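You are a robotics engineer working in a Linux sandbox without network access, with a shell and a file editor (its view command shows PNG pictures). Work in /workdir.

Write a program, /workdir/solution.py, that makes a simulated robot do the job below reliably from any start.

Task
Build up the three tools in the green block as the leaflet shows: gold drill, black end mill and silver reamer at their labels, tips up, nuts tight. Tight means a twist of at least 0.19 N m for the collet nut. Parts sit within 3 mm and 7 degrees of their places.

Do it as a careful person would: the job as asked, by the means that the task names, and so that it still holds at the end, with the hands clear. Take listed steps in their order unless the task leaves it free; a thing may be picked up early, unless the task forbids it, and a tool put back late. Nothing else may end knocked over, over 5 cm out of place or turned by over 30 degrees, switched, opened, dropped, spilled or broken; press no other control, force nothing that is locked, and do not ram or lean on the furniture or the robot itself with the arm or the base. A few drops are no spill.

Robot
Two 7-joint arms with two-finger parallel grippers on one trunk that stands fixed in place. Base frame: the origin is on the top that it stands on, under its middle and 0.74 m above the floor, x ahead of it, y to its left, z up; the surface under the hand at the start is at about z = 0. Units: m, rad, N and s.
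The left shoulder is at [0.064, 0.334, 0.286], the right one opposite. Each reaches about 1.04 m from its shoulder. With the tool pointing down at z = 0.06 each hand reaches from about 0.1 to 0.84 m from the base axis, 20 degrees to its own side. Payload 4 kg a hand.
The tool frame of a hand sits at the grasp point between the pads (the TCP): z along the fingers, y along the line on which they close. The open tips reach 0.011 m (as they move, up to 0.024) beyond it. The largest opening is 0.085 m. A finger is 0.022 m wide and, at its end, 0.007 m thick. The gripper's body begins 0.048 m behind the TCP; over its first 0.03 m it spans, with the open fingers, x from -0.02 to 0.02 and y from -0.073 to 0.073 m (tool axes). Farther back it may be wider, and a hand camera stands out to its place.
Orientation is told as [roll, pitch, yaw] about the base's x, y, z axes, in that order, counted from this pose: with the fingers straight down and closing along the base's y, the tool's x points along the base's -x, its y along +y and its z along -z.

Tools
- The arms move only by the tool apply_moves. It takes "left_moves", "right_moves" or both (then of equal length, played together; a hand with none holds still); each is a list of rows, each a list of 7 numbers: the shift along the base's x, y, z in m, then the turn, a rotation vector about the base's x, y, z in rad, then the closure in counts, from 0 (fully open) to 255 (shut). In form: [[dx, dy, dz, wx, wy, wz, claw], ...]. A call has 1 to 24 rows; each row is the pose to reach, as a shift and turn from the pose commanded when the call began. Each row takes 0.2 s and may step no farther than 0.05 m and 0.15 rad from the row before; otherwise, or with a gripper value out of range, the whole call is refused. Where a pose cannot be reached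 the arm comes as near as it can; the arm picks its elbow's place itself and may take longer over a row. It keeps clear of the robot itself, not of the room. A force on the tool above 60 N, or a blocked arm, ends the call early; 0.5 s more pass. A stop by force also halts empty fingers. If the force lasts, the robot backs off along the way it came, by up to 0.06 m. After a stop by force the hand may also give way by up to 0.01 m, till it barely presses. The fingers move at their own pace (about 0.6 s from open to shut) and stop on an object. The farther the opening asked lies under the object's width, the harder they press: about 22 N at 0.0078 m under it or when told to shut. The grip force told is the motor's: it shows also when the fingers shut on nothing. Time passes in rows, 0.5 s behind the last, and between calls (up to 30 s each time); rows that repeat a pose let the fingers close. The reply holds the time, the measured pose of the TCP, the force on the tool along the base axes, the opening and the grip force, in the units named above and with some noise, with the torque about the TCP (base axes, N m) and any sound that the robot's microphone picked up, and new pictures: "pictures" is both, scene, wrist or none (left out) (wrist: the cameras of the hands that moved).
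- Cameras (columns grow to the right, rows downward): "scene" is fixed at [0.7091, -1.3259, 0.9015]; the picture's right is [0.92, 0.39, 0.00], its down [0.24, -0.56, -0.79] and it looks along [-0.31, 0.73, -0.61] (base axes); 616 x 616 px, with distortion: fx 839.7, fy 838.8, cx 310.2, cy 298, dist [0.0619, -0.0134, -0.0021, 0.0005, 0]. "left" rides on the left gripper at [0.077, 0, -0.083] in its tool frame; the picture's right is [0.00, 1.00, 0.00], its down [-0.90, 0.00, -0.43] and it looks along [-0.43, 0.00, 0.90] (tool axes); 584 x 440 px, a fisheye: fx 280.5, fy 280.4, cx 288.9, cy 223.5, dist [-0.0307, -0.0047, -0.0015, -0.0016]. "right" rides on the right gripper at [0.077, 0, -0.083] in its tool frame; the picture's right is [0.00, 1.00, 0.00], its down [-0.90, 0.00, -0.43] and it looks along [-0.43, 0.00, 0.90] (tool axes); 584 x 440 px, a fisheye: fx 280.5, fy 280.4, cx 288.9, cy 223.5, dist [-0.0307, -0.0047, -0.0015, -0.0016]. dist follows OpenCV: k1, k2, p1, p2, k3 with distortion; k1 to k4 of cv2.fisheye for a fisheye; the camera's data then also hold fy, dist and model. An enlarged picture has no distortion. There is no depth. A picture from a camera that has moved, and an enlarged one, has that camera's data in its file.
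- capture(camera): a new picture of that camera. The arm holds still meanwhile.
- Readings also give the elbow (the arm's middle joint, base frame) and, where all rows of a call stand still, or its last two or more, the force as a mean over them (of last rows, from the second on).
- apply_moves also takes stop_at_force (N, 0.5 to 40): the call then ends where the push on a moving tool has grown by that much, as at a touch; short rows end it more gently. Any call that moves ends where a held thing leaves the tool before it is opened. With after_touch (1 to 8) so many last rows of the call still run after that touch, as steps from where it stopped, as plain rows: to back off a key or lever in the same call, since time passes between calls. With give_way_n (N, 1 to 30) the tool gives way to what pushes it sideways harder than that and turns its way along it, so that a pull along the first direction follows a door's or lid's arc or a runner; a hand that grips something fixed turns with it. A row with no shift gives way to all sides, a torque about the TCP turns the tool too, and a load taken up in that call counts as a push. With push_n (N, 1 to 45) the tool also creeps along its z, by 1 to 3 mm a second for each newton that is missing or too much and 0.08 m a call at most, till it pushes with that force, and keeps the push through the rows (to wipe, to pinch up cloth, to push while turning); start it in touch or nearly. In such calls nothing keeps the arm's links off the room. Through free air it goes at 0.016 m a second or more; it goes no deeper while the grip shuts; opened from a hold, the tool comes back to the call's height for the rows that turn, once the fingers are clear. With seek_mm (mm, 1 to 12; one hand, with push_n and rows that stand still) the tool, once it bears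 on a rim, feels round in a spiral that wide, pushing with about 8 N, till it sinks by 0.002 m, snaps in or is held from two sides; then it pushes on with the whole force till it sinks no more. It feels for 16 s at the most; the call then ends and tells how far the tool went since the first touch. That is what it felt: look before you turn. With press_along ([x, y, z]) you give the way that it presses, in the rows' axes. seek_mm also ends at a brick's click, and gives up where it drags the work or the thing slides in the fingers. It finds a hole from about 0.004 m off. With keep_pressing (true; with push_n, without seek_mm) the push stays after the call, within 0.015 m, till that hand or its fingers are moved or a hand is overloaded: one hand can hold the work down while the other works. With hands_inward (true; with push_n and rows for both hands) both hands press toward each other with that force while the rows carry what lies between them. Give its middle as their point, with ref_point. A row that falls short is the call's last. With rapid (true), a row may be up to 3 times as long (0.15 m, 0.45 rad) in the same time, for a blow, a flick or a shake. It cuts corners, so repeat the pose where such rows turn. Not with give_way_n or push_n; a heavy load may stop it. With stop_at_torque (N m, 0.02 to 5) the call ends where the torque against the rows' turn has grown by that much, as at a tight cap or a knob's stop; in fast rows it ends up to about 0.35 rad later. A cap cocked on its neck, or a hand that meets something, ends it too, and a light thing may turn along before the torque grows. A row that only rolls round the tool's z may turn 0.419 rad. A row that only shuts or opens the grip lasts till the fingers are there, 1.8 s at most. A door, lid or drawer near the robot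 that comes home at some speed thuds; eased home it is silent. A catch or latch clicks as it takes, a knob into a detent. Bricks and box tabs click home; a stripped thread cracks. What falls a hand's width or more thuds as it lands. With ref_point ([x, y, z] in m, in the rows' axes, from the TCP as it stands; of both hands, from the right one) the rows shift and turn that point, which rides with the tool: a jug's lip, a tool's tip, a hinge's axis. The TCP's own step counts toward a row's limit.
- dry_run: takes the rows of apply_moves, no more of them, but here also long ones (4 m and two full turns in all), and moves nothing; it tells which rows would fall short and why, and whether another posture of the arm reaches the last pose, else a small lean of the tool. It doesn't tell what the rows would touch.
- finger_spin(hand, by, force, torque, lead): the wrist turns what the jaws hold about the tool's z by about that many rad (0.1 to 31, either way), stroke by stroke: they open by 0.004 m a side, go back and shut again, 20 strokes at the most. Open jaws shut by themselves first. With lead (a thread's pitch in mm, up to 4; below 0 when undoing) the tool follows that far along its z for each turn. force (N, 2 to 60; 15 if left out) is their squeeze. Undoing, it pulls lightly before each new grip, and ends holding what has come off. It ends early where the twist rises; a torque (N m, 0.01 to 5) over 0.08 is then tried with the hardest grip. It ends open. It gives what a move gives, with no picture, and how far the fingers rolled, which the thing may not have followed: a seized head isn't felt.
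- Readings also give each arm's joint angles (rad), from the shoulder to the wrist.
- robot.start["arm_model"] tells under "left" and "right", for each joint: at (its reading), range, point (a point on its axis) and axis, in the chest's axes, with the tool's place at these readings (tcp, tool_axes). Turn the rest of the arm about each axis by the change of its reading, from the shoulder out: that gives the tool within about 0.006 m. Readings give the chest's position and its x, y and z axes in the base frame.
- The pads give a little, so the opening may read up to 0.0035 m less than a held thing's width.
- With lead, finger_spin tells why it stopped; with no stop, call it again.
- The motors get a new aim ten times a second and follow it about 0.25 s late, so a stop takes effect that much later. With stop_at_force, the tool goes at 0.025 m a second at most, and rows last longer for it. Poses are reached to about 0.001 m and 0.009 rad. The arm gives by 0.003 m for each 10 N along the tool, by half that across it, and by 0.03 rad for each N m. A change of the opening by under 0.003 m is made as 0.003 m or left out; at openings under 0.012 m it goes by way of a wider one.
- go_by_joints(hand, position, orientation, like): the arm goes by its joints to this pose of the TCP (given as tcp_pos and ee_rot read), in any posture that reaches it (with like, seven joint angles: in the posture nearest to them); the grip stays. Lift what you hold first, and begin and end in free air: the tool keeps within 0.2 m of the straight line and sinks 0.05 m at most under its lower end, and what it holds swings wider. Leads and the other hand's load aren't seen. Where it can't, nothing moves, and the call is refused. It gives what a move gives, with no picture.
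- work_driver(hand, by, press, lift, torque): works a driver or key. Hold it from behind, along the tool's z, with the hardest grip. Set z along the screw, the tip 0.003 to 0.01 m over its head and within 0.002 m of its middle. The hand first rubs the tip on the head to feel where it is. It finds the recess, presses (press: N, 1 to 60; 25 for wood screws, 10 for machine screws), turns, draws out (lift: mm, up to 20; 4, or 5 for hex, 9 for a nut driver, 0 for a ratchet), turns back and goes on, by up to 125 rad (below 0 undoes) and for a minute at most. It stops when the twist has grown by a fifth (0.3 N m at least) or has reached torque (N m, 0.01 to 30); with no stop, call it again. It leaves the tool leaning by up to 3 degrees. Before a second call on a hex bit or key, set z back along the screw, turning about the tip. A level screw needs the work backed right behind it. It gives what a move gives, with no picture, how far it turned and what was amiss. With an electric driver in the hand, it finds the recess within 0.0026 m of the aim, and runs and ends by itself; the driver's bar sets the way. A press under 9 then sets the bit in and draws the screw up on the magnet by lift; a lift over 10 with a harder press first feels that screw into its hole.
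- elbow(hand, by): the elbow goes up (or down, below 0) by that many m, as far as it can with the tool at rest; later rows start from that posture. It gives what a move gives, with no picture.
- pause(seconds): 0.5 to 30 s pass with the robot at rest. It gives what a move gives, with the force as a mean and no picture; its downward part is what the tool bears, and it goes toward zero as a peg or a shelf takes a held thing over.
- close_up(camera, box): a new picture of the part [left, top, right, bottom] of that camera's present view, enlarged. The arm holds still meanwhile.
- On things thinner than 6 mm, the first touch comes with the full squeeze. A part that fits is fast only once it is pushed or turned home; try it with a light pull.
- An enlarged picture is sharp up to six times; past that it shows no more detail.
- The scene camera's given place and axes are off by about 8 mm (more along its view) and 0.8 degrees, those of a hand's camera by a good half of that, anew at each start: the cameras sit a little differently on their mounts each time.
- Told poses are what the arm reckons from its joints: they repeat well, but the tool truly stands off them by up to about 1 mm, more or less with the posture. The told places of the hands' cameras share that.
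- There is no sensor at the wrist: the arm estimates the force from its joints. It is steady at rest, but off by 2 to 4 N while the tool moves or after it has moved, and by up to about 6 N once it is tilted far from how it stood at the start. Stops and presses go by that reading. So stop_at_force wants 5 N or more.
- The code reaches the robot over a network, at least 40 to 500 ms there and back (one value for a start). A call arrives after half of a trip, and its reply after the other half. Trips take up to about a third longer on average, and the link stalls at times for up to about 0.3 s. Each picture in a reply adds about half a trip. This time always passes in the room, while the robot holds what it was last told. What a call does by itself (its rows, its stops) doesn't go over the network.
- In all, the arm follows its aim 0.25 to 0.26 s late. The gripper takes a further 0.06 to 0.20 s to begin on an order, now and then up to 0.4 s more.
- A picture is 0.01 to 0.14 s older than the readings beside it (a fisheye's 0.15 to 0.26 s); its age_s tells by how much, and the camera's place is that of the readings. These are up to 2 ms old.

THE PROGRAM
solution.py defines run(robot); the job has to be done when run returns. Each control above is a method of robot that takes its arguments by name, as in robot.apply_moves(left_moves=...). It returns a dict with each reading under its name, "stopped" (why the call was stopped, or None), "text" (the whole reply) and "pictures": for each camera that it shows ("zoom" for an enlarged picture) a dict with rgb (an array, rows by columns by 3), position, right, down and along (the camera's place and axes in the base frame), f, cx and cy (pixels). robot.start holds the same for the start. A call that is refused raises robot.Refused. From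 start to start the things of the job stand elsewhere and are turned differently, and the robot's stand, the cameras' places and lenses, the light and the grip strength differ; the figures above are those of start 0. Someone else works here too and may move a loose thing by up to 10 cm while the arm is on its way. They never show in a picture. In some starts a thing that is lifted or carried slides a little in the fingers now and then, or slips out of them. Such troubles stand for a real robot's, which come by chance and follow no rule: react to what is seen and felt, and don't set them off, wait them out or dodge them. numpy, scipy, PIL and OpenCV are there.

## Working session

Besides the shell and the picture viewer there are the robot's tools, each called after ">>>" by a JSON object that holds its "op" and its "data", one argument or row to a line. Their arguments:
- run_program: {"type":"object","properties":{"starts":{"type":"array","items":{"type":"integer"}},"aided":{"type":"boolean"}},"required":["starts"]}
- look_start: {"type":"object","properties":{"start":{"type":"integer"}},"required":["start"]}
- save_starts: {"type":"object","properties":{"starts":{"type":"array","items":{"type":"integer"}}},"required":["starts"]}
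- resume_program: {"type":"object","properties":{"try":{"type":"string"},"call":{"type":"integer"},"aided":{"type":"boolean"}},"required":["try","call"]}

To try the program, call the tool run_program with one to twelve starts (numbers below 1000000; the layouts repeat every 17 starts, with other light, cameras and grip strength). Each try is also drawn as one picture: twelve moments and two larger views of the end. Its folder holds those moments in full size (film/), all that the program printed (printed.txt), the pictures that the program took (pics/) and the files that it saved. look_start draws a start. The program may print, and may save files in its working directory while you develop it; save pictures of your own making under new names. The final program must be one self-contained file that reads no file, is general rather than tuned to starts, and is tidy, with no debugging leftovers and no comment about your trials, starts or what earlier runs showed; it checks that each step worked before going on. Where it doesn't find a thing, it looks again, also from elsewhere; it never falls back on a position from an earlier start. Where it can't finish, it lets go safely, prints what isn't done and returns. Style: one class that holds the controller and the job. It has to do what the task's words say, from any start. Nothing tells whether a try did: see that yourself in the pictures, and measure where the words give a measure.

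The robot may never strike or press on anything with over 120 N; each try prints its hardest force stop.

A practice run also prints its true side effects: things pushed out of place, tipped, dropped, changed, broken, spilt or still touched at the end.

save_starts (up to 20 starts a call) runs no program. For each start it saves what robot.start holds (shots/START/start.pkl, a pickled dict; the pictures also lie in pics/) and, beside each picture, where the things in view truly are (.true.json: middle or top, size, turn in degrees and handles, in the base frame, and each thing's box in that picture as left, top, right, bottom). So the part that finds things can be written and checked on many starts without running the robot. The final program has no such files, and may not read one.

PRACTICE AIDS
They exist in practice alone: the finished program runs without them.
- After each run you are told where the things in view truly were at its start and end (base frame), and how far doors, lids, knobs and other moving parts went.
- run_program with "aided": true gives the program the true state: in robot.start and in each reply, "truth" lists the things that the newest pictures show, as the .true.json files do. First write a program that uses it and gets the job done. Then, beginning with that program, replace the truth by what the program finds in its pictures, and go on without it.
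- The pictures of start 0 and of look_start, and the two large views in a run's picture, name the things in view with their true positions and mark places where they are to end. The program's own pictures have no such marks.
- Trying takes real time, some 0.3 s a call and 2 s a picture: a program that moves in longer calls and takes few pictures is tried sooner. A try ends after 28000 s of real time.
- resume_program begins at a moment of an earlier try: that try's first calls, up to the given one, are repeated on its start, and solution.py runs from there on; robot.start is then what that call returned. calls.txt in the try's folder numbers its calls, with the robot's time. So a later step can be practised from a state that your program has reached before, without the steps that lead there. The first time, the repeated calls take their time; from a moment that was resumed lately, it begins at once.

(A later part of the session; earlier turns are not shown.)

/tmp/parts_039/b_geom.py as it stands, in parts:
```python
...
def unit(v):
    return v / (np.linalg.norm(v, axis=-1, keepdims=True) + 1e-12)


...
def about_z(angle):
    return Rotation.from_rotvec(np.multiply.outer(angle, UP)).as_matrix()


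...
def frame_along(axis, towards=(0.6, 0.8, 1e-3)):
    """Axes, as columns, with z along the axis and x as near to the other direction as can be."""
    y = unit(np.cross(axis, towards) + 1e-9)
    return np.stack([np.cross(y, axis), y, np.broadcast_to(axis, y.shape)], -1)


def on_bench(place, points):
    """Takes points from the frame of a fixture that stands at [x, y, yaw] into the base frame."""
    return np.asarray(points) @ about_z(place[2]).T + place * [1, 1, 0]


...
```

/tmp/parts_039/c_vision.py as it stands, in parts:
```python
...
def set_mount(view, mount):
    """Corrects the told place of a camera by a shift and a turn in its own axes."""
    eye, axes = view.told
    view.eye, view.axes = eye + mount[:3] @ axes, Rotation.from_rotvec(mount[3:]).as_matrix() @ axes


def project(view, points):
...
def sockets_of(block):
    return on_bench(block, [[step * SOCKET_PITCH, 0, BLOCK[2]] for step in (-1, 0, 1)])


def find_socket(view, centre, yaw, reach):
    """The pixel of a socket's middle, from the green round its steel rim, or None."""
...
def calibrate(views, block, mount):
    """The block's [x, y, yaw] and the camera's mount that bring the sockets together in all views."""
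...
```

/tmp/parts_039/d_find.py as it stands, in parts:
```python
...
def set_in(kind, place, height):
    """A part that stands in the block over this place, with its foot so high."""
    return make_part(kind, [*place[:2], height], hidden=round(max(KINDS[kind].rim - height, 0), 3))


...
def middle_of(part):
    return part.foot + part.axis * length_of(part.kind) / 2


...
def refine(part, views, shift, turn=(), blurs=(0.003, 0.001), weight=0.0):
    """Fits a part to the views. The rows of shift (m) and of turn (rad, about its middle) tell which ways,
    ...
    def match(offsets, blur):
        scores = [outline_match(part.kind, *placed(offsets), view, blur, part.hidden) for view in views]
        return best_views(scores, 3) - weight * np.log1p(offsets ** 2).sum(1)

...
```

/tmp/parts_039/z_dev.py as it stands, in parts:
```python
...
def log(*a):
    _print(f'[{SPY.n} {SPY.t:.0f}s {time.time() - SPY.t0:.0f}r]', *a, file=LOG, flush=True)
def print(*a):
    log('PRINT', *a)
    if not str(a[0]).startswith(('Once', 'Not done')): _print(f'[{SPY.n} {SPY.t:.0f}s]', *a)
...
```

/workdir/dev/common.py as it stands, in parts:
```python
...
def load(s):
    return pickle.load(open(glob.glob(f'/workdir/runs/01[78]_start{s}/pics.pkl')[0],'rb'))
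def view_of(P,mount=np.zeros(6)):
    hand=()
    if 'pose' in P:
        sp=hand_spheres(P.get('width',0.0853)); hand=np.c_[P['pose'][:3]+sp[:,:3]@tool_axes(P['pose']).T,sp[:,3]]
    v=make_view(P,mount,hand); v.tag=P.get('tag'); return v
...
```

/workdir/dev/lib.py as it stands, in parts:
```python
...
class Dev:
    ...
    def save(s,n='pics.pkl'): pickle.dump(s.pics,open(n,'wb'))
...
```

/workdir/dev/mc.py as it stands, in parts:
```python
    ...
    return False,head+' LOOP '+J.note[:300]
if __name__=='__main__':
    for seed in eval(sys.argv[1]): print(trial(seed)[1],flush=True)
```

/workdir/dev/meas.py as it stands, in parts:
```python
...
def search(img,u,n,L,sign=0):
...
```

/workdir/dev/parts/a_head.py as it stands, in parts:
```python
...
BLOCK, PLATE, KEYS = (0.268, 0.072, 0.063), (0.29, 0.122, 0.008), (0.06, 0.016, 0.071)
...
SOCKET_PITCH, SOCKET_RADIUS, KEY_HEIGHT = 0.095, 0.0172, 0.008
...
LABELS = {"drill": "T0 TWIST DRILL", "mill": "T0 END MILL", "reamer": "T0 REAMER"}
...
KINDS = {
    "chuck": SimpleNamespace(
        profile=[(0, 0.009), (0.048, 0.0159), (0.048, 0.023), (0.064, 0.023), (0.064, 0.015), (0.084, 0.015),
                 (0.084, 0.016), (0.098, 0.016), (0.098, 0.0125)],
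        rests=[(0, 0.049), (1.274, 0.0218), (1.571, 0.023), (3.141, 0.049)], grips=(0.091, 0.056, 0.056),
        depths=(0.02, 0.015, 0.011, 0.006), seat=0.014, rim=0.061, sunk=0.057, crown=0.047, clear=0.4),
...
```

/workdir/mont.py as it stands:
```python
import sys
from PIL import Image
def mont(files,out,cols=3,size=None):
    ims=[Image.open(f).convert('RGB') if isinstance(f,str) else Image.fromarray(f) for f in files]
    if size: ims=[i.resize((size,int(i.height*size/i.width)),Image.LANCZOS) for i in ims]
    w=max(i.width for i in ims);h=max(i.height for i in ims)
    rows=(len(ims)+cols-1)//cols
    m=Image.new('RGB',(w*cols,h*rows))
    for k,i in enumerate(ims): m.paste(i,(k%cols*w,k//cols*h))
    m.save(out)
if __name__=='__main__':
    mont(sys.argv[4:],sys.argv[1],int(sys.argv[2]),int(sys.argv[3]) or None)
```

View /workdir/runs/040_start141/film.png

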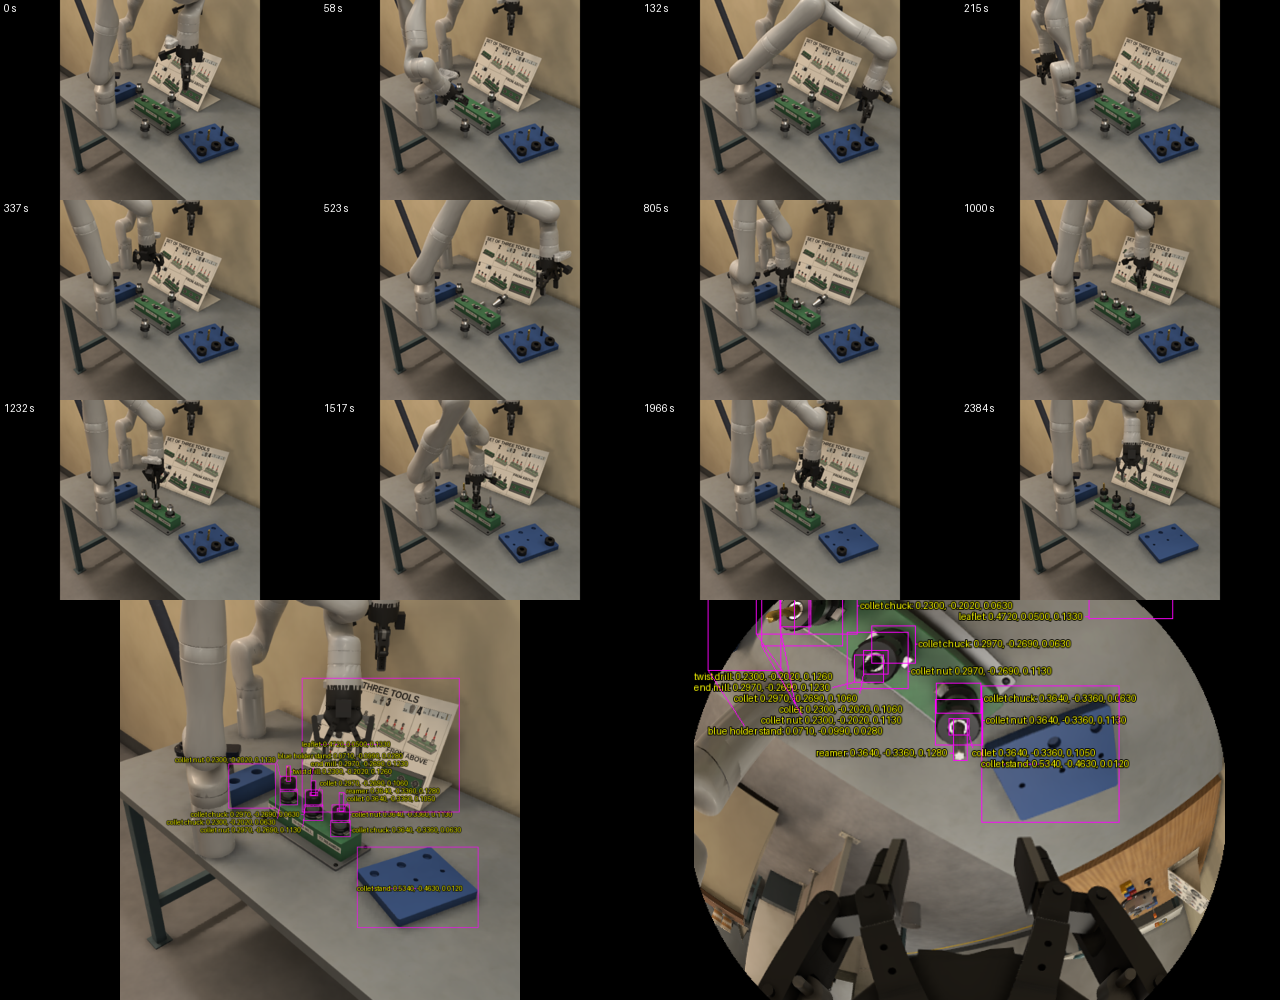

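```bash
cd /workdir; grep -n "" runs/040_start141/log.txt | sed -n '1,230p' | grep -E "inspect|labels|stock|take|hover|PRINT" | cut -c1-200; grep -A22 "===== 197" runs/040_start141/log.txt | cut -c1-220; for d in runs/040_* runs/038_*; do echo "$d $(grep -h fixtures $d/log.txt | tail -1 | grep -oP '\] \[\K[^\]]*' | head -1) nuts: $(grep -h 'sight nut' $d/log.txt | grep -oP 'foot \K[\d.]+' | tr '\n' ' ')"; done
```

```text
2:[1 0s 3r] ===== 1 take_stock []
16:[31 61s 116r] labels [(0.0, 'mill'), (-0.095, 'drill'), (0.095, 'reamer')] 3
20:[35 76s 141r] inspect ['chuck'] [ 0.1932 -0.0974  0.049 ] -> chuck mid [ 0.1956 -0.0963  0.049 ] tilt 0.0 score 0.42 [('chuck', 0.42), ('collet', 0.24), ('nut', 0.18)]
23:[38 83s 152r] inspect ['chuck'] [ 0.2506 -0.4261  0.049 ] -> chuck mid [ 0.2516 -0.4273  0.049 ] tilt 0.0 score 0.47 [('chuck', 0.47), ('chuck', 0.47), ('collet', 0.24)]
26:[41 88s 162r] inspect ['chuck'] [ 0.3724 -0.1772  0.049 ] -> chuck mid [ 0.375  -0.1775  0.049 ] tilt 0.0 score 0.47 [('chuck', 0.47), ('chuck', 0.22), ('collet', 0.22)]
28:[43 92s 168r] inspect ['collet'] [ 0.4093 -0.2316  0.0175] -> collet mid [ 0.4107 -0.232   0.0175] tilt 0.0 score 0.42 [('collet', 0.42), ('collet', 0.24), ('nut', 0.16)]
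33:[50 111s 201r] inspect ['collet'] [ 0.3346 -0.3846  0.0255] -> NOTHING [('collet', 0.39), ('collet', 0.24), ('collet', 0.21)]
35:[52 116s 210r] inspect ['nut'] [ 0.4965 -0.5476  0.035 ] -> nut mid [ 0.4945 -0.5452  0.035 ] tilt 0.0 score 0.54 [('nut', 0.54), ('nut', 0.39), ('nut', 0.39)]
37:[54 118s 215r] inspect ['nut'] [ 0.5601 -0.5142  0.035 ] -> nut mid [ 0.5583 -0.5119  0.035 ] tilt 0.0 score 0.56 [('nut', 0.56), ('nut', 0.4), ('nut', 0.4)]
39:[56 121s 220r] inspect ['nut'] [ 0.6234 -0.4806  0.035 ] -> nut mid [ 0.6221 -0.4785  0.035 ] tilt 0.0 score 0.54 [('nut', 0.54), ('nut', 0.4), ('nut', 0.4)]
42:[60 129s 235r] inspect ['drill'] [ 0.4701 -0.497   0.044 ] -> drill mid [ 0.4687 -0.496   0.044 ] tilt 0.0 score 0.55 [('drill', 0.56), ('drill', 0.55), ('collet', 0.08)]
44:[62 132s 241r] inspect ['drill'] [ 0.5975 -0.4295  0.044 ] -> mill mid [ 0.5958 -0.4297  0.041 ] tilt 0.0 score 0.67 [('mill', 0.67), ('mill', 0.29), ('collet', 0.16)]
46:[64 135s 246r] inspect ['drill'] [ 0.5343 -0.4629  0.044 ] -> reamer mid [ 0.5323 -0.4629  0.046 ] tilt 0.0 score 0.62 [('reamer', 0.62), ('reamer', 0.33), ('collet', 0.17)]
52:[72 152s 274r] inspect ['chuck', 'collet'] [ 0.3197 -0.1579  0.012 ] -> NOTHING [('collet', 0.35), ('collet', 0.24), ('collet', 0.23)]
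55:[75 159s 285r] inspect ['chuck', 'collet'] [ 0.3706 -0.1365  0.012 ] -> NOTHING [('collet', 0.15), ('collet', 0.1), ('collet', 0.1)]
57:[77 162s 291r] inspect ['chuck', 'collet'] [ 0.1773 -0.0714  0.012 ] -> NOTHING [('collet', 0.18), ('collet', 0.12), ('collet', 0.12)]
60:[80 169s 301r] inspect ['chuck', 'collet'] [ 0.5808 -0.1973  0.012 ] -> NOTHING [('collet', 0.06), ('collet', 0.05), ('collet', 0.05)]
68:[88 197s 337r] inspect ['chuck', 'collet'] [-0.1136  0.0018  0.012 ] -> NOTHING [('collet', 0.06), ('collet', 0.06), ('collet', 0.05)]
74:[94 204s 349r] inspect ['chuck', 'collet'] [-0.0775  0.0083  0.012 ] -> NOTHING [('collet', 0.08), ('collet', 0.07), ('collet', 0.06)]
82:[104 234s 398r] inspect ['chuck', 'collet'] [ 0.329 -0.387  0.02 ] -> NOTHING [('collet', 0.35), ('collet', 0.21), ('collet', 0.19)]
87:[110 249s 421r] inspect ['collet'] [ 0.4314 -0.3272  0.0255] -> NOTHING [('collet', 0.17), ('collet', 0.14), ('collet', 0.11)]
94:[116 256s 442r] inspect ['chuck', 'collet'] [-0.1477  0.0611  0.012 ] -> NOTHING []
96:[118 265s 448r] inspect ['chuck', 'collet'] [ 0.0484 -0.214   0.012 ] -> NOTHING [('collet', 0.07), ('collet', 0.06), ('collet', 0.05)]
99:[121 272s 459r] inspect ['chuck', 'collet'] [ 0.4089 -0.1618  0.012 ] -> NOTHING [('collet', 0.11), ('collet', 0.06), ('collet', 0.05)]
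111:[132 302s 502r] inspect ['chuck', 'collet'] [-0.1412  0.0251  0.012 ] -> NOTHING []
115:[136 310s 511r] inspect ['chuck', 'collet'] [ 0.2315 -0.3915  0.012 ] -> NOTHING [('collet', 0.19), ('collet', 0.11), ('collet', 0.07)]
129:[159 366s 590r] inspect ['collet'] [ 0.3346 -0.3845  0.0255] -> NOTHING [('collet', 0.28), ('collet', 0.21), ('collet', 0.19)]
133:[165 384s 617r] inspect ['chuck', 'collet'] [ 0.3219 -0.16    0.012 ] -> collet mid [ 0.3193 -0.1574  0.0143] tilt 81.7 score 0.33 [('collet', 0.33), ('collet', 0.25), ('collet', 0.22)]
136:[169 391s 628r] inspect ['collet'] [ 0.2394 -0.1403  0.0255] -> NOTHING [('collet', 0.22), ('collet', 0.16), ('collet', 0.14)]
139:[172 397s 636r] inspect ['chuck', 'collet'] [ 0.3982 -0.1555  0.012 ] -> NOTHING [('collet', 0.13), ('collet', 0.11), ('collet', 0.07)]
142:[176 404s 647r] inspect ['collet'] [ 0.4296 -0.3321  0.0255] -> NOTHING [('collet', 0.12), ('collet', 0.09), ('collet', 0.08)]
146:[182 418s 668r] inspect ['chuck', 'collet'] [ 0.329  -0.3785  0.02  ] -> NOTHING [('collet', 0.25), ('collet', 0.2), ('collet', 0.18)]
149:[186 430s 680r] inspect ['collet'] [ 0.2589 -0.1631  0.0255] -> NOTHING [('collet', 0.11), ('collet', 0.08), ('collet', 0.07)]
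151:[188 436s 689r] inspect ['chuck', 'collet'] [ 0.3579 -0.1408  0.012 ] -> NOTHING [('collet', 0.08), ('collet', 0.04)]
156:[195 454s 713r] inspect ['collet'] [ 0.3529 -0.3978  0.0255] -> NOTHING [('collet', 0.2), ('collet', 0.16), ('collet', 0.16)]
159:[198 463s 723r] inspect ['chuck', 'collet'] [ 0.1964 -0.0607  0.012 ] -> NOTHING [('collet', 0.13), ('collet', 0.13), ('collet', 0.08)]
162:[202 474s 737r] inspect ['collet'] [ 0.1678 -0.0783  0.0175] -> NOTHING [('collet', 0.08), ('collet', 0.07), ('collet', 0.05)]
167:[209 496s 762r] inspect ['chuck', 'collet'] [ 0.3567 -0.4017  0.02  ] -> collet mid [ 0.334  -0.3831  0.0255] tilt 0.0 score 0.21 [('collet', 0.33), ('collet', 0.23), ('collet', 0.21)]
168:[209 496s 762r] stock [('chuck', array([ 0.196, -0.096,  0.   ])), ('chuck', array([ 0.252, -0.427,  0.   ])), ('chuck', array([ 0.375, -0.178,  0.   ])), ('collet', array([ 0.411, -0.232,  0.   ]
170:[209 496s 763r] take chuck mid [ 0.375  -0.1775  0.049 ] tilt 0.0 score 0.47 socket 0.0
175:[217 508s 775r] hover chuck mid [ 0.3705 -0.1781  0.049 ] tilt 0.0 score 0.48
179:[220 515s 782r] taken [ 0.37   -0.1791  0.0937 -0.005  -0.002  -3.142 ] held [0.0007 0.     0.0937] [-0.002 -0.    -1.   ]
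181:[221 517s 784r] PRINT Once more: the chuck has slipped out of the fingers.
183:[222 519s 786r] ===== 210 take_stock []
195:[241 557s 829r] inspect ['chuck'] [ 0.1956 -0.0963  0.049 ] -> chuck mid [ 0.1953 -0.0997  0.049 ] tilt 0.0 score 0.43 [('chuck', 0.43), ('chuck', 0.43), ('collet', 0.23)]
198:[244 564s 837r] inspect ['chuck'] [ 0.2516 -0.4273  0.049 ] -> chuck mid [ 0.2488 -0.4267  0.049 ] tilt 0.0 score 0.48 [('chuck', 0.48), ('chuck', 0.47), ('chuck', 0.2)]
200:[246 567s 841r] inspect ['collet'] [ 0.4107 -0.232   0.0175] -> collet mid [ 0.4086 -0.2338  0.0175] tilt 0.0 score 0.53 [('collet', 0.53), ('collet', 0.28), ('collet', 0.25)]
202:[248 571s 846r] inspect ['nut'] [ 0.4945 -0.5452  0.035 ] -> nut mid [ 0.4943 -0.5479  0.035 ] tilt 0.0 score 0.49 [('nut', 0.49), ('nut', 0.38), ('collet', 0.3)]
204:[250 573s 850r] inspect ['nut'] [ 0.5583 -0.5119  0.035 ] -> nut mid [ 0.5581 -0.5146  0.035 ] tilt 0.0 score 0.57 [('nut', 0.57), ('nut', 0.4), ('nut', 0.4)]
206:[252 576s 853r] inspect ['nut'] [ 0.6221 -0.4785  0.035 ] -> nut mid [ 0.6214 -0.4811  0.035 ] tilt 0.0 score 0.54 [('nut', 0.54), ('nut', 0.42), ('collet', 0.3)]
208:[254 579s 858r] inspect ['reamer'] [ 0.4687 -0.496   0.046 ] -> reamer mid [ 0.4682 -0.4965  0.046 ] tilt 0.0 score 0.66 [('reamer', 0.66), ('collet', 0.09), ('chuck', 0.09)]
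210:[256 582s 862r] inspect ['mill'] [ 0.5958 -0.4297  0.041 ] -> mill mid [ 0.5966 -0.4292  0.041 ] tilt 0.0 score 0.65 [('mill', 0.65), ('collet', 0.15), ('collet', 0.15)]
212:[258 584s 866r] inspect ['drill'] [ 0.5323 -0.4629  0.044 ] -> drill mid [ 0.5328 -0.4634  0.044 ] tilt 0.0 score 0.66 [('drill', 0.66), ('drill', 0.3), ('drill', 0.23)]
216:[263 594s 877r] inspect ['collet'] [ 0.3193 -0.1574  0.0143] -> collet mid [ 0.3197 -0.1574  0.0143] tilt 82.6 score 0.39 [('collet', 0.38), ('collet', 0.3), ('collet', 0.25)]
218:[265 599s 882r] inspect ['collet'] [ 0.334  -0.3831  0.0255] -> collet mid [ 0.3359 -0.3853  0.0255] tilt 0.0 score 0.43 [('collet', 0.43), ('collet', 0.25), ('collet', 0.21)]
221:[269 609s 898r] inspect ['chuck', 'collet'] [ 0.4215 -0.1363  0.012 ] -> chuck mid [ 0.4178 -0.1397  0.0226] tilt 73.5 score 0.44 [('chuck', 0.4), ('chuck', 0.4), ('chuck', 0.4)]
222:[269 609s 898r] stock [('chuck', array([ 0.195, -0.1  ,  0.   ])), ('chuck', array([ 0.249, -0.427,  0.   ])), ('collet', array([ 0.409, -0.234,  0.   ])), ('nut', array([ 0.494, -0.548,  0.024]))
224:[269 609s 899r] take chuck mid [ 0.1953 -0.0997  0.049 ] tilt 0.0 score 0.43 socket 0.0
228:[274 618s 907r] hover chuck mid [ 0.196  -0.0965  0.049 ] tilt 0.0 score 0.44
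[209 496s 762r] ===== 197 install [(0.0, 'chuck')]
[209 496s 763r] take chuck mid [ 0.375  -0.1775  0.049 ] tilt 0.0 score 0.47 socket 0.0
[210 500s 766r]     apply 2  [ 0.3364 -0.3856  0.1563] [ 0.    -0.175  2.36 ] F [ 1.6 -1.8  1. ] Tz 0.12 w 0.0428 0.0 q [-0.28  0.27  0.02  2.12 -0.11  0.91 -0.41] 
[211 504s 768r]     go_by 0 off 0.4 dq 0.01 [ 0.3751 -0.1778  0.1365] [ 0.002  0.    -3.14 ] F [-0.2 -3.7  0.5] Tz 0.15 w 0.0428 0.0 q [ 0.44  0.35 -0.01  2.07  0.    0.72 -0.45] 
[214 506s 772r]     go_by 0 off 0.4 dq 0.01 [ 0.3709 -0.1775  0.1368] [ 0.002  0.    -3.142] F [ 1.4 -1.5  0.2] Tz 0.09 w 0.0428 0.0 q [ 0.45  0.34 -0.01  2.09  0.    0.72 -0.46] 
[217 508s 775r]     apply 3  [ 0.3709 -0.1776  0.1367] [ 0.002  0.    -3.142] F [ 1.5 -1.5  0.3] Tz 0.1 w 0.0428 0.1 q [ 0.44  0.34 -0.01  2.09  0.    0.72 -0.46] 
[217 508s 775r] hover chuck mid [ 0.3705 -0.1781  0.049 ] tilt 0.0 score 0.48
[218 510s 776r]     apply 8 {'stop_at_force': 9} [ 0.3704 -0.179   0.0938] [ 0.    -0.001  3.142] F [ 3.1 -0.8  0.2] Tz 0.07 w 0.0428 0.0 q [ 0.44  0.43 -0.01  2.14  0.    0.57 -0.46] 
[219 512s 778r]     apply 2  [ 0.37   -0.1791  0.0937] [-0.005 -0.002 -3.142] F [ 2.2 -0.2  1.6] Tz 0.07 w 0.0315 31.8 q [ 0.44  0.43 -0.01  2.14 -0.    0.56 -0.44] 
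[220 515s 782r]     apply 12  [ 0.3695 -0.1799  0.2319] [-0.002 -0.002  3.142] F [ 0.3 -0.3 -4.1] Tz -0.04 w 0.0315 31.9 q [ 0.43  0.18 -0.02  1.92  0.    1.04 -0.45] 
[220 515s 782r] taken [ 0.37   -0.1791  0.0937 -0.005  -0.002  -3.142 ] held [0.0007 0.     0.0937] [-0.002 -0.    -1.   ]
[221 517s 784r]     go_by 0 off 46.5 dq 0.26 [ 0.3292 -0.2374  0.2365] [-0.01  -0.002  2.681] F [ 0.6 -0.4  3.2] Tz -0.03 w 0.0 22.6 q [ 0.38  0.03  0.06  2.08 -0.01  1.03 -0.77] heard: thud|stopped (right hand): the hel
[221 517s 784r] PRINT Once more: the chuck has slipped out of the fingers.
[222 519s 786r]     apply 2  [ 0.3293 -0.236   0.2365] [-0.01  -0.002  2.681] F [ 0.6 -0.4  2.7] Tz -0.04 w 0.006 0.0 q [ 0.38  0.03  0.06  2.08 -0.01  1.03 -0.78] 
[222 519s 786r] ===== 210 take_stock []
[223 520s 787r]     apply 2  [ 0.3293 -0.236   0.2365] [-0.01  -0.002  2.681] F [ 0.7 -0.5  2.7] Tz -0.04 w 0.0851 0.1 q [ 0.38  0.03  0.06  2.08 -0.01  1.03 -0.78] 
[224 523s 790r]     go_by 0 off 0.8 dq 0.04 [ 0.6067 -0.4092  0.2531] [0.    0.176 2.356] F [ 0.8 -1.1  0.5] Tz -0.06 w 0.0851 0.1 q [-0.06  0.52  0.04  1.35  0.1   1.14 -0.73] 
[226 528s 794r]     go_by 0 off 0.2 dq 0.05 [ 0.6157 -0.4888  0.2538] [-0.004  0.176  1.047] F [ 0.2 -0.9  0.2] Tz -0.14 w 0.0851 0.1 q [-0.17  0.73  0.05  0.97  0.14  1.49 -1.9 ] 
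[228 531s 798r]     go_by 0 off 0.3 dq 0.01 [ 0.418  -0.4023  0.2441] [-0.002  0.344  1.049] F [1.8 0.7 1.1] Tz -0.01 w 0.0851 0.1 q [ 0.04  0.32 -0.    1.74  0.3   1.28 -2.25] 
[230 537s 803r]     go_by 0 off 0.8 dq 0.07 [ 0.3861 -0.2115  0.2531] [0.004 0.171 2.878] F [ 0.8 -0.2  0. ] Tz 0.17 w 0.0851 0.1 q [ 0.38  0.07 -0.07  1.99  0.14  0.96 -0.79] 
[232 541s 808r]     go_by 0 off 0.6 dq 0.02 [ 0.262  -0.2492  0.2539] [-0.002  0.175 -2.621] F [-0.2 -0.3  1.7] Tz 0.04 w 0.0851 0.0 q [ 0.36 -0.3   0.02  2.29 -0.03  0.97  0.2 ] 
[234 545s 813r]     go_by 0 off 0.4 dq 0.07 [ 0.2672 -0.0935  0.2538] [ 0.004  0.171 -1.309] F [ 0.6 -1.3  0.9] Tz 0.09 w 0.0851 0.1 q [ 0.63  0.03 -0.07  2.03 -0.18  1.01  1.23] 
[236 549s 817r]     go_by 0 off 0.7 dq 0.09 [ 0.0775 -0.0501  0.2535] [-0.002  0.175  0.   ] F [1.4 0.  1.1] Tz 0.14 w 0.0851 0.1 q [ 1.23  0.03 -0.09  2.03 -0.18  1.13  1.9 ] 
runs/040_start134 -0.0025 -0.0005  0.0001 -0.0064 -0.005  -0.0082 nuts: 0.1081 0.104 0.1095 0.1039 0.1076 0.108 0.1095 0.1037 
runs/040_start138  0.0032 -0.0054  0.0116  0.0023 -0.0036  0.0046 nuts: 0.1085 0.1022 0.1085 0.1037 0.1093 0.1026 
runs/040_start141 -0.0021  0.002  -0.0112 -0.004   0.0013 -0.0108 nuts: 0.1091 0.1068 0.1066 0.107 0.1065 0.1124 0.1112 0.1062 0.1124 0.1125 0.1126 0.1085 0.1059 
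runs/040_start146  0.0055  0.0008 -0.0023 -0.0056 -0.0073 -0.0103 nuts: 0.1086 0.1032 0.1101 0.1031 0.1095 0.1032 
runs/040_start147  0.0037  0.0008 -0.0137 -0.009   0.0034 -0.0007 nuts: 0.1097 0.1038 0.1107 0.1028 0.1098 0.1037 
runs/040_start148 -0.0023 -0.0031  0.0202  0.0024  0.0138  0.0074 nuts: 0.1089 0.1029 0.1086 0.1028 0.1089 0.1029 
runs/040_start149  0.0015  0.0035  0.0001 -0.008   0.0029 -0.0056 nuts: 0.1097 0.1028 0.1086 0.1027 0.1098 0.1039 
runs/040_start150 -0.0041 -0.      0.0019  0.0047  0.0019 -0.0059 nuts: 0.1094 0.1024 0.1087 0.1038 0.1086 0.1033 
runs/040_start151  0.0036 -0.0026  0.0003 -0.0065  0.0093 -0.002  nuts: 0.109 0.1021 0.1109 0.1034 0.1036 0.1082 0.1024 
runs/040_start152 -0.0007 -0.0004  0.0058  0.006  -0.0102  0.0046 nuts: 0.1091 0.1029 0.1084 0.1028 0.1089 0.1028 
runs/038_start122  0.0033 -0.0011  0.0049 -0.0078 -0.0017 -0.0084 nuts: 0.1098 0.1034 0.1096 0.104 0.1077 0.1037 
runs/038_start123  0.0029  0.0021  0.0025  0.0025 -0.0041 -0.0017 nuts: 0.11 0.1039 0.1101 0.1033 0.1103 0.1037 
runs/038_start124  0.0035  0.0014  0.0086 -0.0058 -0.0055 -0.005  nuts: 0.1095 0.103 0.103 0.1085 0.103 0.1037 0.1088 0.102 
runs/038_start125 -0.0006 -0.0027 -0.0087  0.0002 -0.0052  0.0125 nuts: 0.1092 0.1027 0.1088 0.1028 0.1088 0.1027 
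runs/038_start126 -0.0014 -0.0057 -0.0052  0.0119 -0.0115 -0.0093 nuts: 0.1091 0.103 0.1094 0.1032 0.1091 0.1029 
runs/038_start127 -0.0055  0.0019  0.0077 -0.0023 -0.0045 -0.0068 nuts: 0.1089 0.1025 0.1089 0.1027 0.1096 0.103 
runs/038_start128  0.0042 -0.0037  0.0039 -0.0064  0.0055 -0.0038 nuts: 0.1092 0.1029 0.1086 0.1021 0.108 0.1025 
runs/038_start129  0.002   0.0037  0.0054  0.003   0.0024 -0.0048 nuts: 0.1092 0.1027 0.1094 0.1023 0.1085 0.1032 
runs/038_start130  0.0054 -0.0024  0.0035 -0.0076 -0.0033 -0.0082 nuts: 0.1082 0.1029 0.11 0.102 0.1085 0.1039 
runs/038_start131 -0.0012  0.007  -0.0064 -0.0133  0.0018  0.0039 nuts: 0.1092 0.1028 0.1089 0.1024 0.1093 0.1037 
runs/038_start132 -0.0038 -0.0003 -0.0011  0.0052 -0.0049 -0.0047 nuts: 0.1088 0.1028 0.1083 0.1032 0.109 0.1026 
runs/038_start133 -0.0014  0.0034 -0.0058 -0.0048 -0.0016 -0.0045 nuts: 0.1089 0.1025 0.1089 0.1021 0.1086 0.1028 
```

```bash
cd /workdir/dev; cat > cal2.py <<'E'
from common import *
import re
def views_of(run,upto):
    V=[]
    for f in sorted(glob.glob(f'/workdir/runs/{run}/v_*.pkl')):
        n=int(f[-8:-4])
        if n>upto: break
        P=pickle.load(open(f,'rb')); P['rgb']=cv2.imdecode(P['rgb'],1); v=view_of(P); v.n=n; V.append(v)
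    return V
def info(run):
    L=open(f'/workdir/runs/{run}/log.txt').read()
    n=int(re.search(r'\[(\d+) \d+s \d+r\] labels',L).group(1))
    m=re.findall(r'fixtures \[([^\]]*)\] \[([^\]]*)\]',L)
    return n,np.array(m[0][0].split(),float),np.array(m[0][1].split(),float)
if __name__=='__main__':
  run=sys.argv[1]; n,block,mount=info(run); V=views_of(run,n)
  for v in V: set_mount(v,mount)
  b,m=calibrate(V,block,mount); print(b,m)
  ims=[]
  for v in V:
    for i,s in enumerate(sockets_of(b)):
        px=find_socket(v,s,b[2],.004)
        if px is None: continue
        d=np.linalg.norm(v.eye-s); r=(project(v,s)-px)/v.focal*d*1e3
        print(v.n,'fish' if v.fisheye is not None else 'zoom',i,'dist %.2f tilt %.2f'%(d,np.arccos(unit(v.eye-s)[2])),'off-axis %.2f'%np.arccos(unit(s-v.eye)@v.axes[2]),r.round(1))
        h=.035/d*v.focal[0]; M=np.array([[100/h,0,100-100/h*px[0]],[0,100/h,100-100/h*px[1]]]); im=cv2.warpAffine(v.rgb,M,(200,200))
        for u in project(v,s+SOCKET_RADIUS*about_z(np.arange(0,6.3,.3))[:,:,0]): cv2.circle(im,tuple(int(x) for x in M@[*u,1]),1,(255,0,0),-1)
        cv2.putText(im,f'{v.n} {i}',(3,14),0,.5,(255,255,0),1); ims.append(im)
  ims+=[0*ims[0]]*(-len(ims)%7)
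  Image.fromarray(np.vstack([np.hstack(ims[i:i+7]) for i in range(0,len(ims),7)])).save('/tmp/cal.png')
E
python3 cal2.py 040_start141
```

```text
[ 0.2954 -0.269   5.5012] [-0.0021  0.0018 -0.0112 -0.0035  0.0015 -0.0107]
7 fish 1 dist 0.44 tilt 0.82 off-axis 0.77 [-0.5  0.1]
7 fish 2 dist 0.38 tilt 0.68 off-axis 0.59 [ 0.2 -0.1]
9 fish 2 dist 0.31 tilt 0.32 off-axis 0.19 [0.6 0.8]
10 zoom 1 dist 0.35 tilt 0.53 off-axis 0.27 [0.  0.7]
11 zoom 2 dist 0.31 tilt 0.32 off-axis 0.19 [-0.1  0.1]
13 fish 0 dist 0.34 tilt 0.48 off-axis 0.42 [ 0.2 -0.3]
13 fish 1 dist 0.30 tilt 0.20 off-axis 0.26 [ 0.1 -0.1]
13 fish 2 dist 0.30 tilt 0.11 off-axis 0.35 [0.  0.1]
14 zoom 0 dist 0.34 tilt 0.48 off-axis 0.42 [-0.8  0. ]
15 zoom 1 dist 0.30 tilt 0.20 off-axis 0.26 [-0.6 -0.3]
16 zoom 2 dist 0.30 tilt 0.11 off-axis 0.35 [-0.8 -0.3]
18 fish 0 dist 0.31 tilt 0.30 off-axis 0.15 [-0.2  0.2]
18 fish 1 dist 0.33 tilt 0.46 off-axis 0.20 [0.4 0.5]
18 fish 2 dist 0.38 tilt 0.66 off-axis 0.42 [0.4 0.1]
19 zoom 0 dist 0.31 tilt 0.30 off-axis 0.15 [-1.4 -0.6]
20 zoom 1 dist 0.33 tilt 0.46 off-axis 0.20 [-1.1 -0.1]
22 fish 0 dist 0.36 tilt 0.60 off-axis 0.34 [ 0.5 -0.7]
22 fish 1 dist 0.42 tilt 0.78 off-axis 0.52 [ 0.3 -0. ]
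24 fish 0 dist 0.39 tilt 0.71 off-axis 0.45 [-0.1 -0.1]
26 zoom 0 dist 0.19 tilt 0.42 off-axis 0.10 [-0.1 -2.2]
29 zoom 1 dist 0.28 tilt 0.54 off-axis 0.29 [0.5 0.5]
31 zoom 2 dist 0.24 tilt 0.56 off-axis 0.31 [0.7 0.2]
```

View /tmp/cal.png

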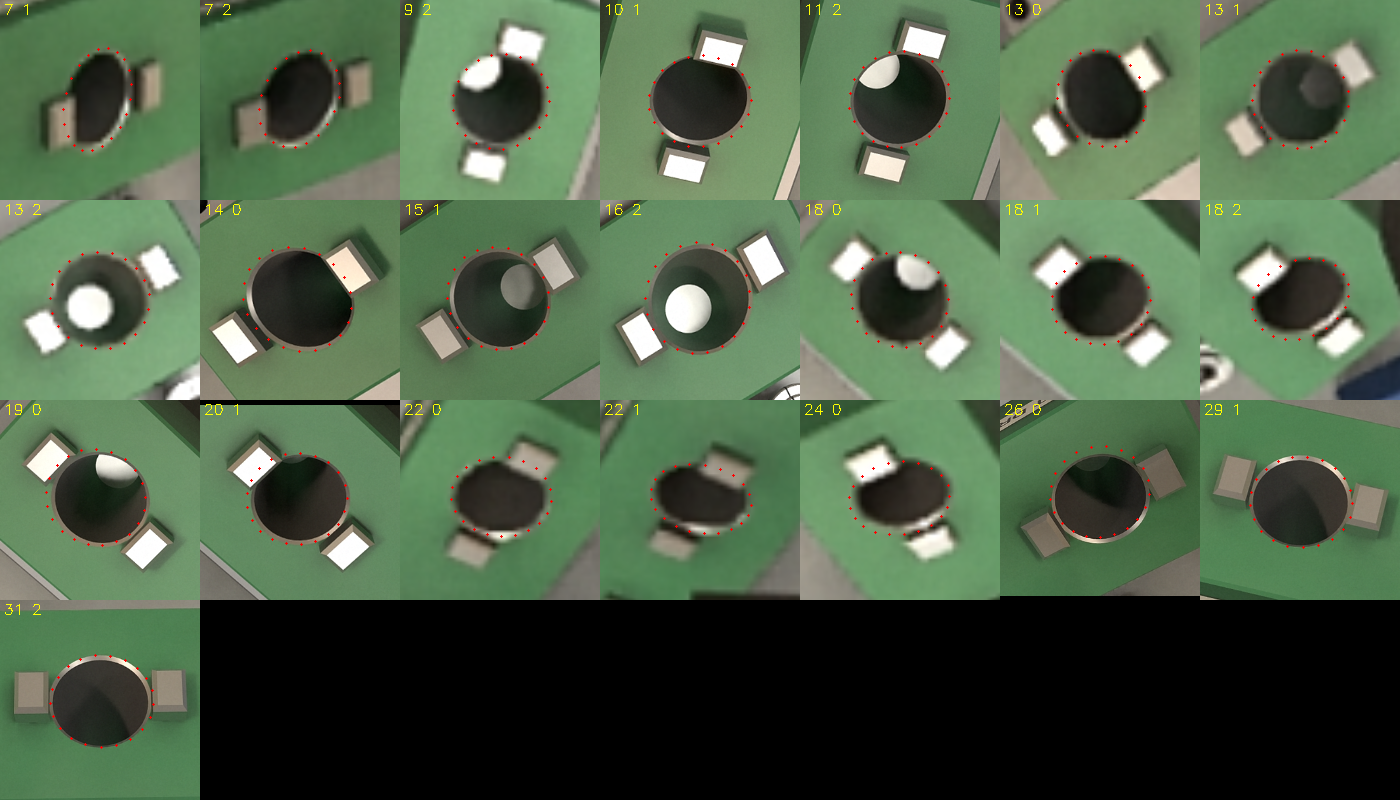

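```bash
cd /workdir/dev; cat > cal3.py <<'E'
from cal2 import *
import json
for run in sys.argv[1:]:
  n,block,mount=info(run); V=views_of(run,n)
  for v in V: set_mount(v,mount)
  b,m=calibrate(V,block,mount); out=[]
  fish=None; D=[]; R=[]
  for v in V:
    if v.fisheye is not None: fish=v
    for i,s in enumerate(sockets_of(b)):
        px=find_socket(v,s,b[2],.004)
        if px is None: continue
        d=np.linalg.norm(v.eye-s); r=(project(v,s)-px)/v.focal*d*1e3; R.append(r)
        if v.fisheye is None and np.linalg.norm(v.told[0]-fish.told[0])<.003:
            pf=find_socket(fish,s,b[2],.004)
            if pf is not None: D.append(r-(project(fish,s)-pf)/fish.focal*d*1e3)
  calls=[l.split() for l in open(f'/workdir/runs/{run}/calls.txt')]; T=[float(c[1]) for c in calls if c[0].isdigit()]; N=[c[3] for c in calls if c[0].isdigit()]
  dt=np.mean([T[i]-T[i-1] for i in range(1,len(T)) if N[i]=='dry_run'])
  print(run,'rms %.2f max %.1f'%(np.sqrt(np.mean(np.square(R))),np.abs(R).max()),'zoom-fish',np.mean(D,0).round(2),np.std(D,0).round(2),'trip %.2f'%dt,flush=True)
E
python3 cal3.py $(cd ../runs; ls -d 040_* 038_*); python3 - <<'E'
import json,glob
for f in sorted(glob.glob('/workdir/runs/040_start141/pics/0[0-3]*.json')):
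    j=json.load(open(f)); print(f[-14:],j['position'],j['along'],j['f'],j['cx'],j['cy'],j.get('age_s'))
E
```

```text
038_start122 rms 0.48 max 1.6 zoom-fish [-0.1  -0.19] [0.16 0.52] trip 0.04
038_start123 rms 0.59 max 1.7 zoom-fish [-0.37  0.1 ] [0.52 1.1 ] trip 0.19
038_start124 rms 0.61 max 2.9 zoom-fish [-0.84 -0.29] [0.24 0.32] trip 0.11
038_start125 rms 0.54 max 1.5 zoom-fish [-0.64 -0.25] [0.33 0.57] trip 0.12
038_start126 rms 0.53 max 1.5 zoom-fish [-1.02 -0.52] [0.35 0.31] trip 0.25
038_start127 rms 0.45 max 1.4 zoom-fish [-0.63 -0.19] [0.4  0.57] trip 0.28
038_start128 rms 0.50 max 1.4 zoom-fish [-1.09  0.02] [0.34 0.25] trip 0.37
038_start129 rms 0.50 max 1.7 zoom-fish [-0.64 -0.5 ] [0.16 0.3 ] trip 0.20
038_start130 rms 0.52 max 1.7 zoom-fish [-0.48 -0.84] [0.26 0.86] trip 0.06
038_start131 rms 0.49 max 1.9 zoom-fish [-0.77 -0.48] [0.15 0.13] trip 0.10
038_start132 rms 0.67 max 2.3 zoom-fish [-0.77 -0.32] [0.25 0.4 ] trip 0.12
038_start133 rms 0.37 max 0.9 zoom-fish [-0.66 -0.39] [0.22 0.28] trip 0.26
040_start134 rms 0.39 max 1.0 zoom-fish [-0.54 -0.49] [0.28 0.5 ] trip 0.05
040_start138 rms 0.44 max 1.2 zoom-fish [-0.27 -0.34] [0.84 0.05] trip 0.07
040_start141 rms 0.58 max 2.2 zoom-fish [-0.99 -0.43] [0.28 0.39] trip 0.26
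040_start146 rms 0.31 max 0.8 zoom-fish [-0.21 -0.16] [0.34 0.52] trip 0.06
040_start147 rms 0.62 max 2.5 zoom-fish [-0.7  -0.32] [0.12 0.34] trip 0.18
040_start148 rms 0.39 max 1.1 zoom-fish [-0.21 -0.49] [0.23 0.51] trip 0.26
040_start149 rms 0.55 max 1.6 zoom-fish [-0.84 -0.43] [0.42 0.31] trip 0.28
040_start150 rms 0.44 max 1.1 zoom-fish [-0.58 -0.35] [0.39 0.53] trip 0.50
040_start151 rms 0.64 max 1.7 zoom-fish [-1.13  0.46] [0.3 0.5] trip 0.05
040_start152 rms 0.35 max 0.8 zoom-fish [-0.57 -0.16] [0.38 0.37] trip 0.28
/000_left.json [0.3824, -0.0143, 0.4579] [0.4309, -0.0019, -0.9024] 280.5 288.9 223.5 0.208
000_right.json [0.3343, -0.5299, 0.4348] [0.4281, 0.0011, -0.9037] 280.5 288.9 223.5 0.175
000_scene.json [0.3473, -1.4134, 0.8299] [-0.0241, 0.8483, -0.529] 839.7 310.2 298.0 0.038
001_right.json [0.3346, -0.5297, 0.4348] [0.4282, 0.0013, -0.9037] 280.5 288.9 223.5 0.178
004_right.json [0.6226, -0.5023, 0.3498] [-0.0689, 0.0705, -0.9951] 280.5 288.9 223.5 0.174
006_right.json [0.6308, -0.5822, 0.3495] [0.0512, 0.0878, -0.9948] 280.5 288.9 223.5 0.172
009_right.json [0.3702, -0.5744, 0.3499] [0.2308, 0.1381, -0.9632] 280.5 288.9 223.5 0.181
012_right.json [0.458, -0.3271, 0.3496] [-0.2301, 0.1355, -0.9637] 280.5 288.9 223.5 0.18
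/013_zoom.json [0.4581, -0.3272, 0.3497] [-0.2299, 0.1357, -0.9637] 1411.4 44.2 -22.9 0.192
/014_zoom.json [0.4581, -0.3272, 0.3497] [-0.23, 0.1357, -0.9637] 1303.8 -70.7 408.1 0.191
017_right.json [0.3349, -0.3181, 0.3493] [-0.2598, -0.0698, -0.9631] 280.5 288.9 223.5 0.184
/018_zoom.json [0.3349, -0.3181, 0.3493] [-0.26, -0.0697, -0.9631] 1260.0 796.9 334.5 0.173
/019_zoom.json [0.3349, -0.3181, 0.3493] [-0.2599, -0.0697, -0.9631] 1281.5 435.2 562.6 0.186
/020_zoom.json [0.3349, -0.3181, 0.3493] [-0.2598, -0.0697, -0.9631] 1100.3 39.8 747.9 0.175
023_right.json [0.2771, -0.1253, 0.3489] [-0.0022, -0.2675, -0.9635] 280.5 288.9 223.5 0.178
/024_zoom.json [0.2772, -0.1253, 0.349] [-0.002, -0.2673, -0.9636] 1399.8 485.6 174.5 0.19
/025_zoom.json [0.2772, -0.1253, 0.349] [-0.0018, -0.2673, -0.9636] 1438.4 155.5 -126.4 0.192
027_right.json [0.035, -0.1344, 0.3498] [0.2584, -0.0659, -0.9638] 280.5 288.9 223.5 0.187
030_right.json [0.1335, 0.0358, 0.3489] [0.0734, -0.2583, -0.9633] 280.5 288.9 223.5 0.167
/033_zoom.json [0.1612, -0.2356, 0.2297] [0.4166, 0.1125, -0.9021] 816.8 289.6 464.4 0.2
/037_zoom.json [0.219, -0.3863, 0.2917] [0.1258, 0.2213, -0.967] 1219.0 286.2 529.1 0.194
/039_zoom.json [0.2759, -0.4232, 0.2549] [0.1741, 0.1757, -0.9689] 1018.0 285.1 504.9 0.175
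```

```bash
cd /workdir/dev; cat > cal4.py <<'E'
from cal2 import *
def sights(run):
    """(kind, socket x, foot height, view numbers) of well seated parts"""
    L=open(f'/workdir/runs/{run}/log.txt').read().split('\n'); out=[]; cur=None
    nums=sorted(int(f[-8:-4]) for f in glob.glob(f'/workdir/runs/{run}/v_*.pkl'))
    for i,l in enumerate(L):
        m=re.search(r'===== \d+ (\w+) \[\((-?[\d.]+),',l)
        if m: cur=m.group(1),float(m.group(2))
        m=re.match(r'\[(\d+) .*\] sight (\w+) ',l)
        if m and cur and 'PRINT Once' not in L[i+1]:
            n=int(m.group(1)); k=m.group(2)
            if k=='nut' and cur[0]!='tighten' or k in LABELS: continue
            out.append((k,cur[1],.102 if k=='nut' else KINDS[k].seat,[x for x in nums if x<=n][-2:]))
    return out
def load_view(run,n):
    P=pickle.load(open(f'/workdir/runs/{run}/v_{n:04d}.pkl','rb')); P['rgb']=cv2.imdecode(P['rgb'],1); return view_of(P)
def tracks(run,block,mount):
    """pixel of the best-fitting middle in each view"""
    T=[]
    for k,x,z,ns in sights(run):
        for n in ns:
            v=load_view(run,n); set_mount(v,mount); p=set_in(k,on_bench(block,[x,0,0]),z); s=unit(v.eye-middle_of(p))
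            q=refine(p,[v],0.0015*frame_along(s).T[:2],(),(0.004,0.002,0.001))
            T.append((SimpleNamespace(told=v.told,focal=v.focal,centre=v.centre,fisheye=None),x,middle_of(p)[2],project(v,middle_of(q)),k,n,q.score))
    return T
def resid(T,vals):
    R=[]
    for v,x,z,px,*_ in T:
        set_mount(v,vals[3:]); X=on_bench(vals[:3],[x,0,z]); R.append((project(v,X)-px)/v.focal*np.linalg.norm(v.eye-X)*1e3)
    return np.array(R)
if __name__=='__main__':
  for run in sys.argv[1:]:
    n,block,mount=info(run); V=views_of(run,n)
    for v in V: set_mount(v,mount)
    b,m=calibrate(V,block,mount); T=tracks(run,b,m)
    S=[]
    for v in V:
        for i,s in enumerate(sockets_of(b)):
            px=find_socket(v,s,b[2],.004)
            if px is not None: S.append((SimpleNamespace(told=v.told,focal=v.focal,centre=v.centre,fisheye=v.fisheye),(i-1)*SOCKET_PITCH,BLOCK[2],px,'socket',v.n,1))
    pickle.dump((np.r_[b,m],S,T),open(f'/tmp/trk_{run}.pkl','wb'))
    R=resid(T,np.r_[b,m]); print(run,len(S),len(T),'mean',R.mean(0).round(2),'sd',R.std(0).round(2),flush=True)
E
R=$(cd ../runs; ls -d 040_* 038_*); python3 cal4.py $(echo $R | cut -d' ' -f1-11) > /tmp/c4a.txt 2>&1 & python3 cal4.py $(echo $R | cut -d' ' -f12-22) > /tmp/c4b.txt 2>&1; wait; cat /tmp/c4a.txt /tmp/c4b.txt
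```

```text
038_start122 22 18 mean [-0.51 -0.5 ] sd [0.48 0.54]
038_start123 21 18 mean [ 0.07 -0.77] sd [0.26 0.42]
038_start124 21 18 mean [ 0.41 -0.23] sd [0.41 0.58]
038_start125 21 18 mean [-0.09 -0.29] sd [0.31 0.35]
038_start126 18 18 mean [ 0.48 -0.4 ] sd [0.31 0.47]
038_start127 24 18 mean [-0.15 -0.11] sd [0.39 0.41]
038_start128 19 18 mean [-0.75 -0.37] sd [0.54 0.46]
038_start129 16 18 mean [-0.35 -0.15] sd [0.44 0.24]
038_start130 21 18 mean [-0.69 -0.41] sd [0.37 0.35]
038_start131 18 18 mean [ 0.34 -0.25] sd [0.33 0.34]
038_start132 19 18 mean [-0.32 -0.31] sd [0.5  0.56]
038_start133 16 18 mean [0.32 0.04] sd [0.42 0.39]
040_start134 22 18 mean [-0.56 -0.62] sd [0.34 0.35]
040_start138 18 18 mean [-0.52 -0.42] sd [0.23 0.23]
040_start141 22 18 mean [-0.48 -2.14] sd [1.04 0.86]
040_start146 20 18 mean [ 0.07 -0.24] sd [0.41 0.48]
040_start147 20 18 mean [ 0.19 -0.35] sd [0.45 0.9 ]
040_start148 20 18 mean [ 0.04 -0.15] sd [0.17 0.48]
040_start149 25 18 mean [-0.2  -0.42] sd [0.3  0.34]
040_start150 20 18 mean [ 0.26 -0.44] sd [0.39 0.43]
040_start151 20 18 mean [-1.01 -0.17] sd [0.3  1.01]
040_start152 19 18 mean [-0.19 -0.26] sd [0.4  0.49]
```

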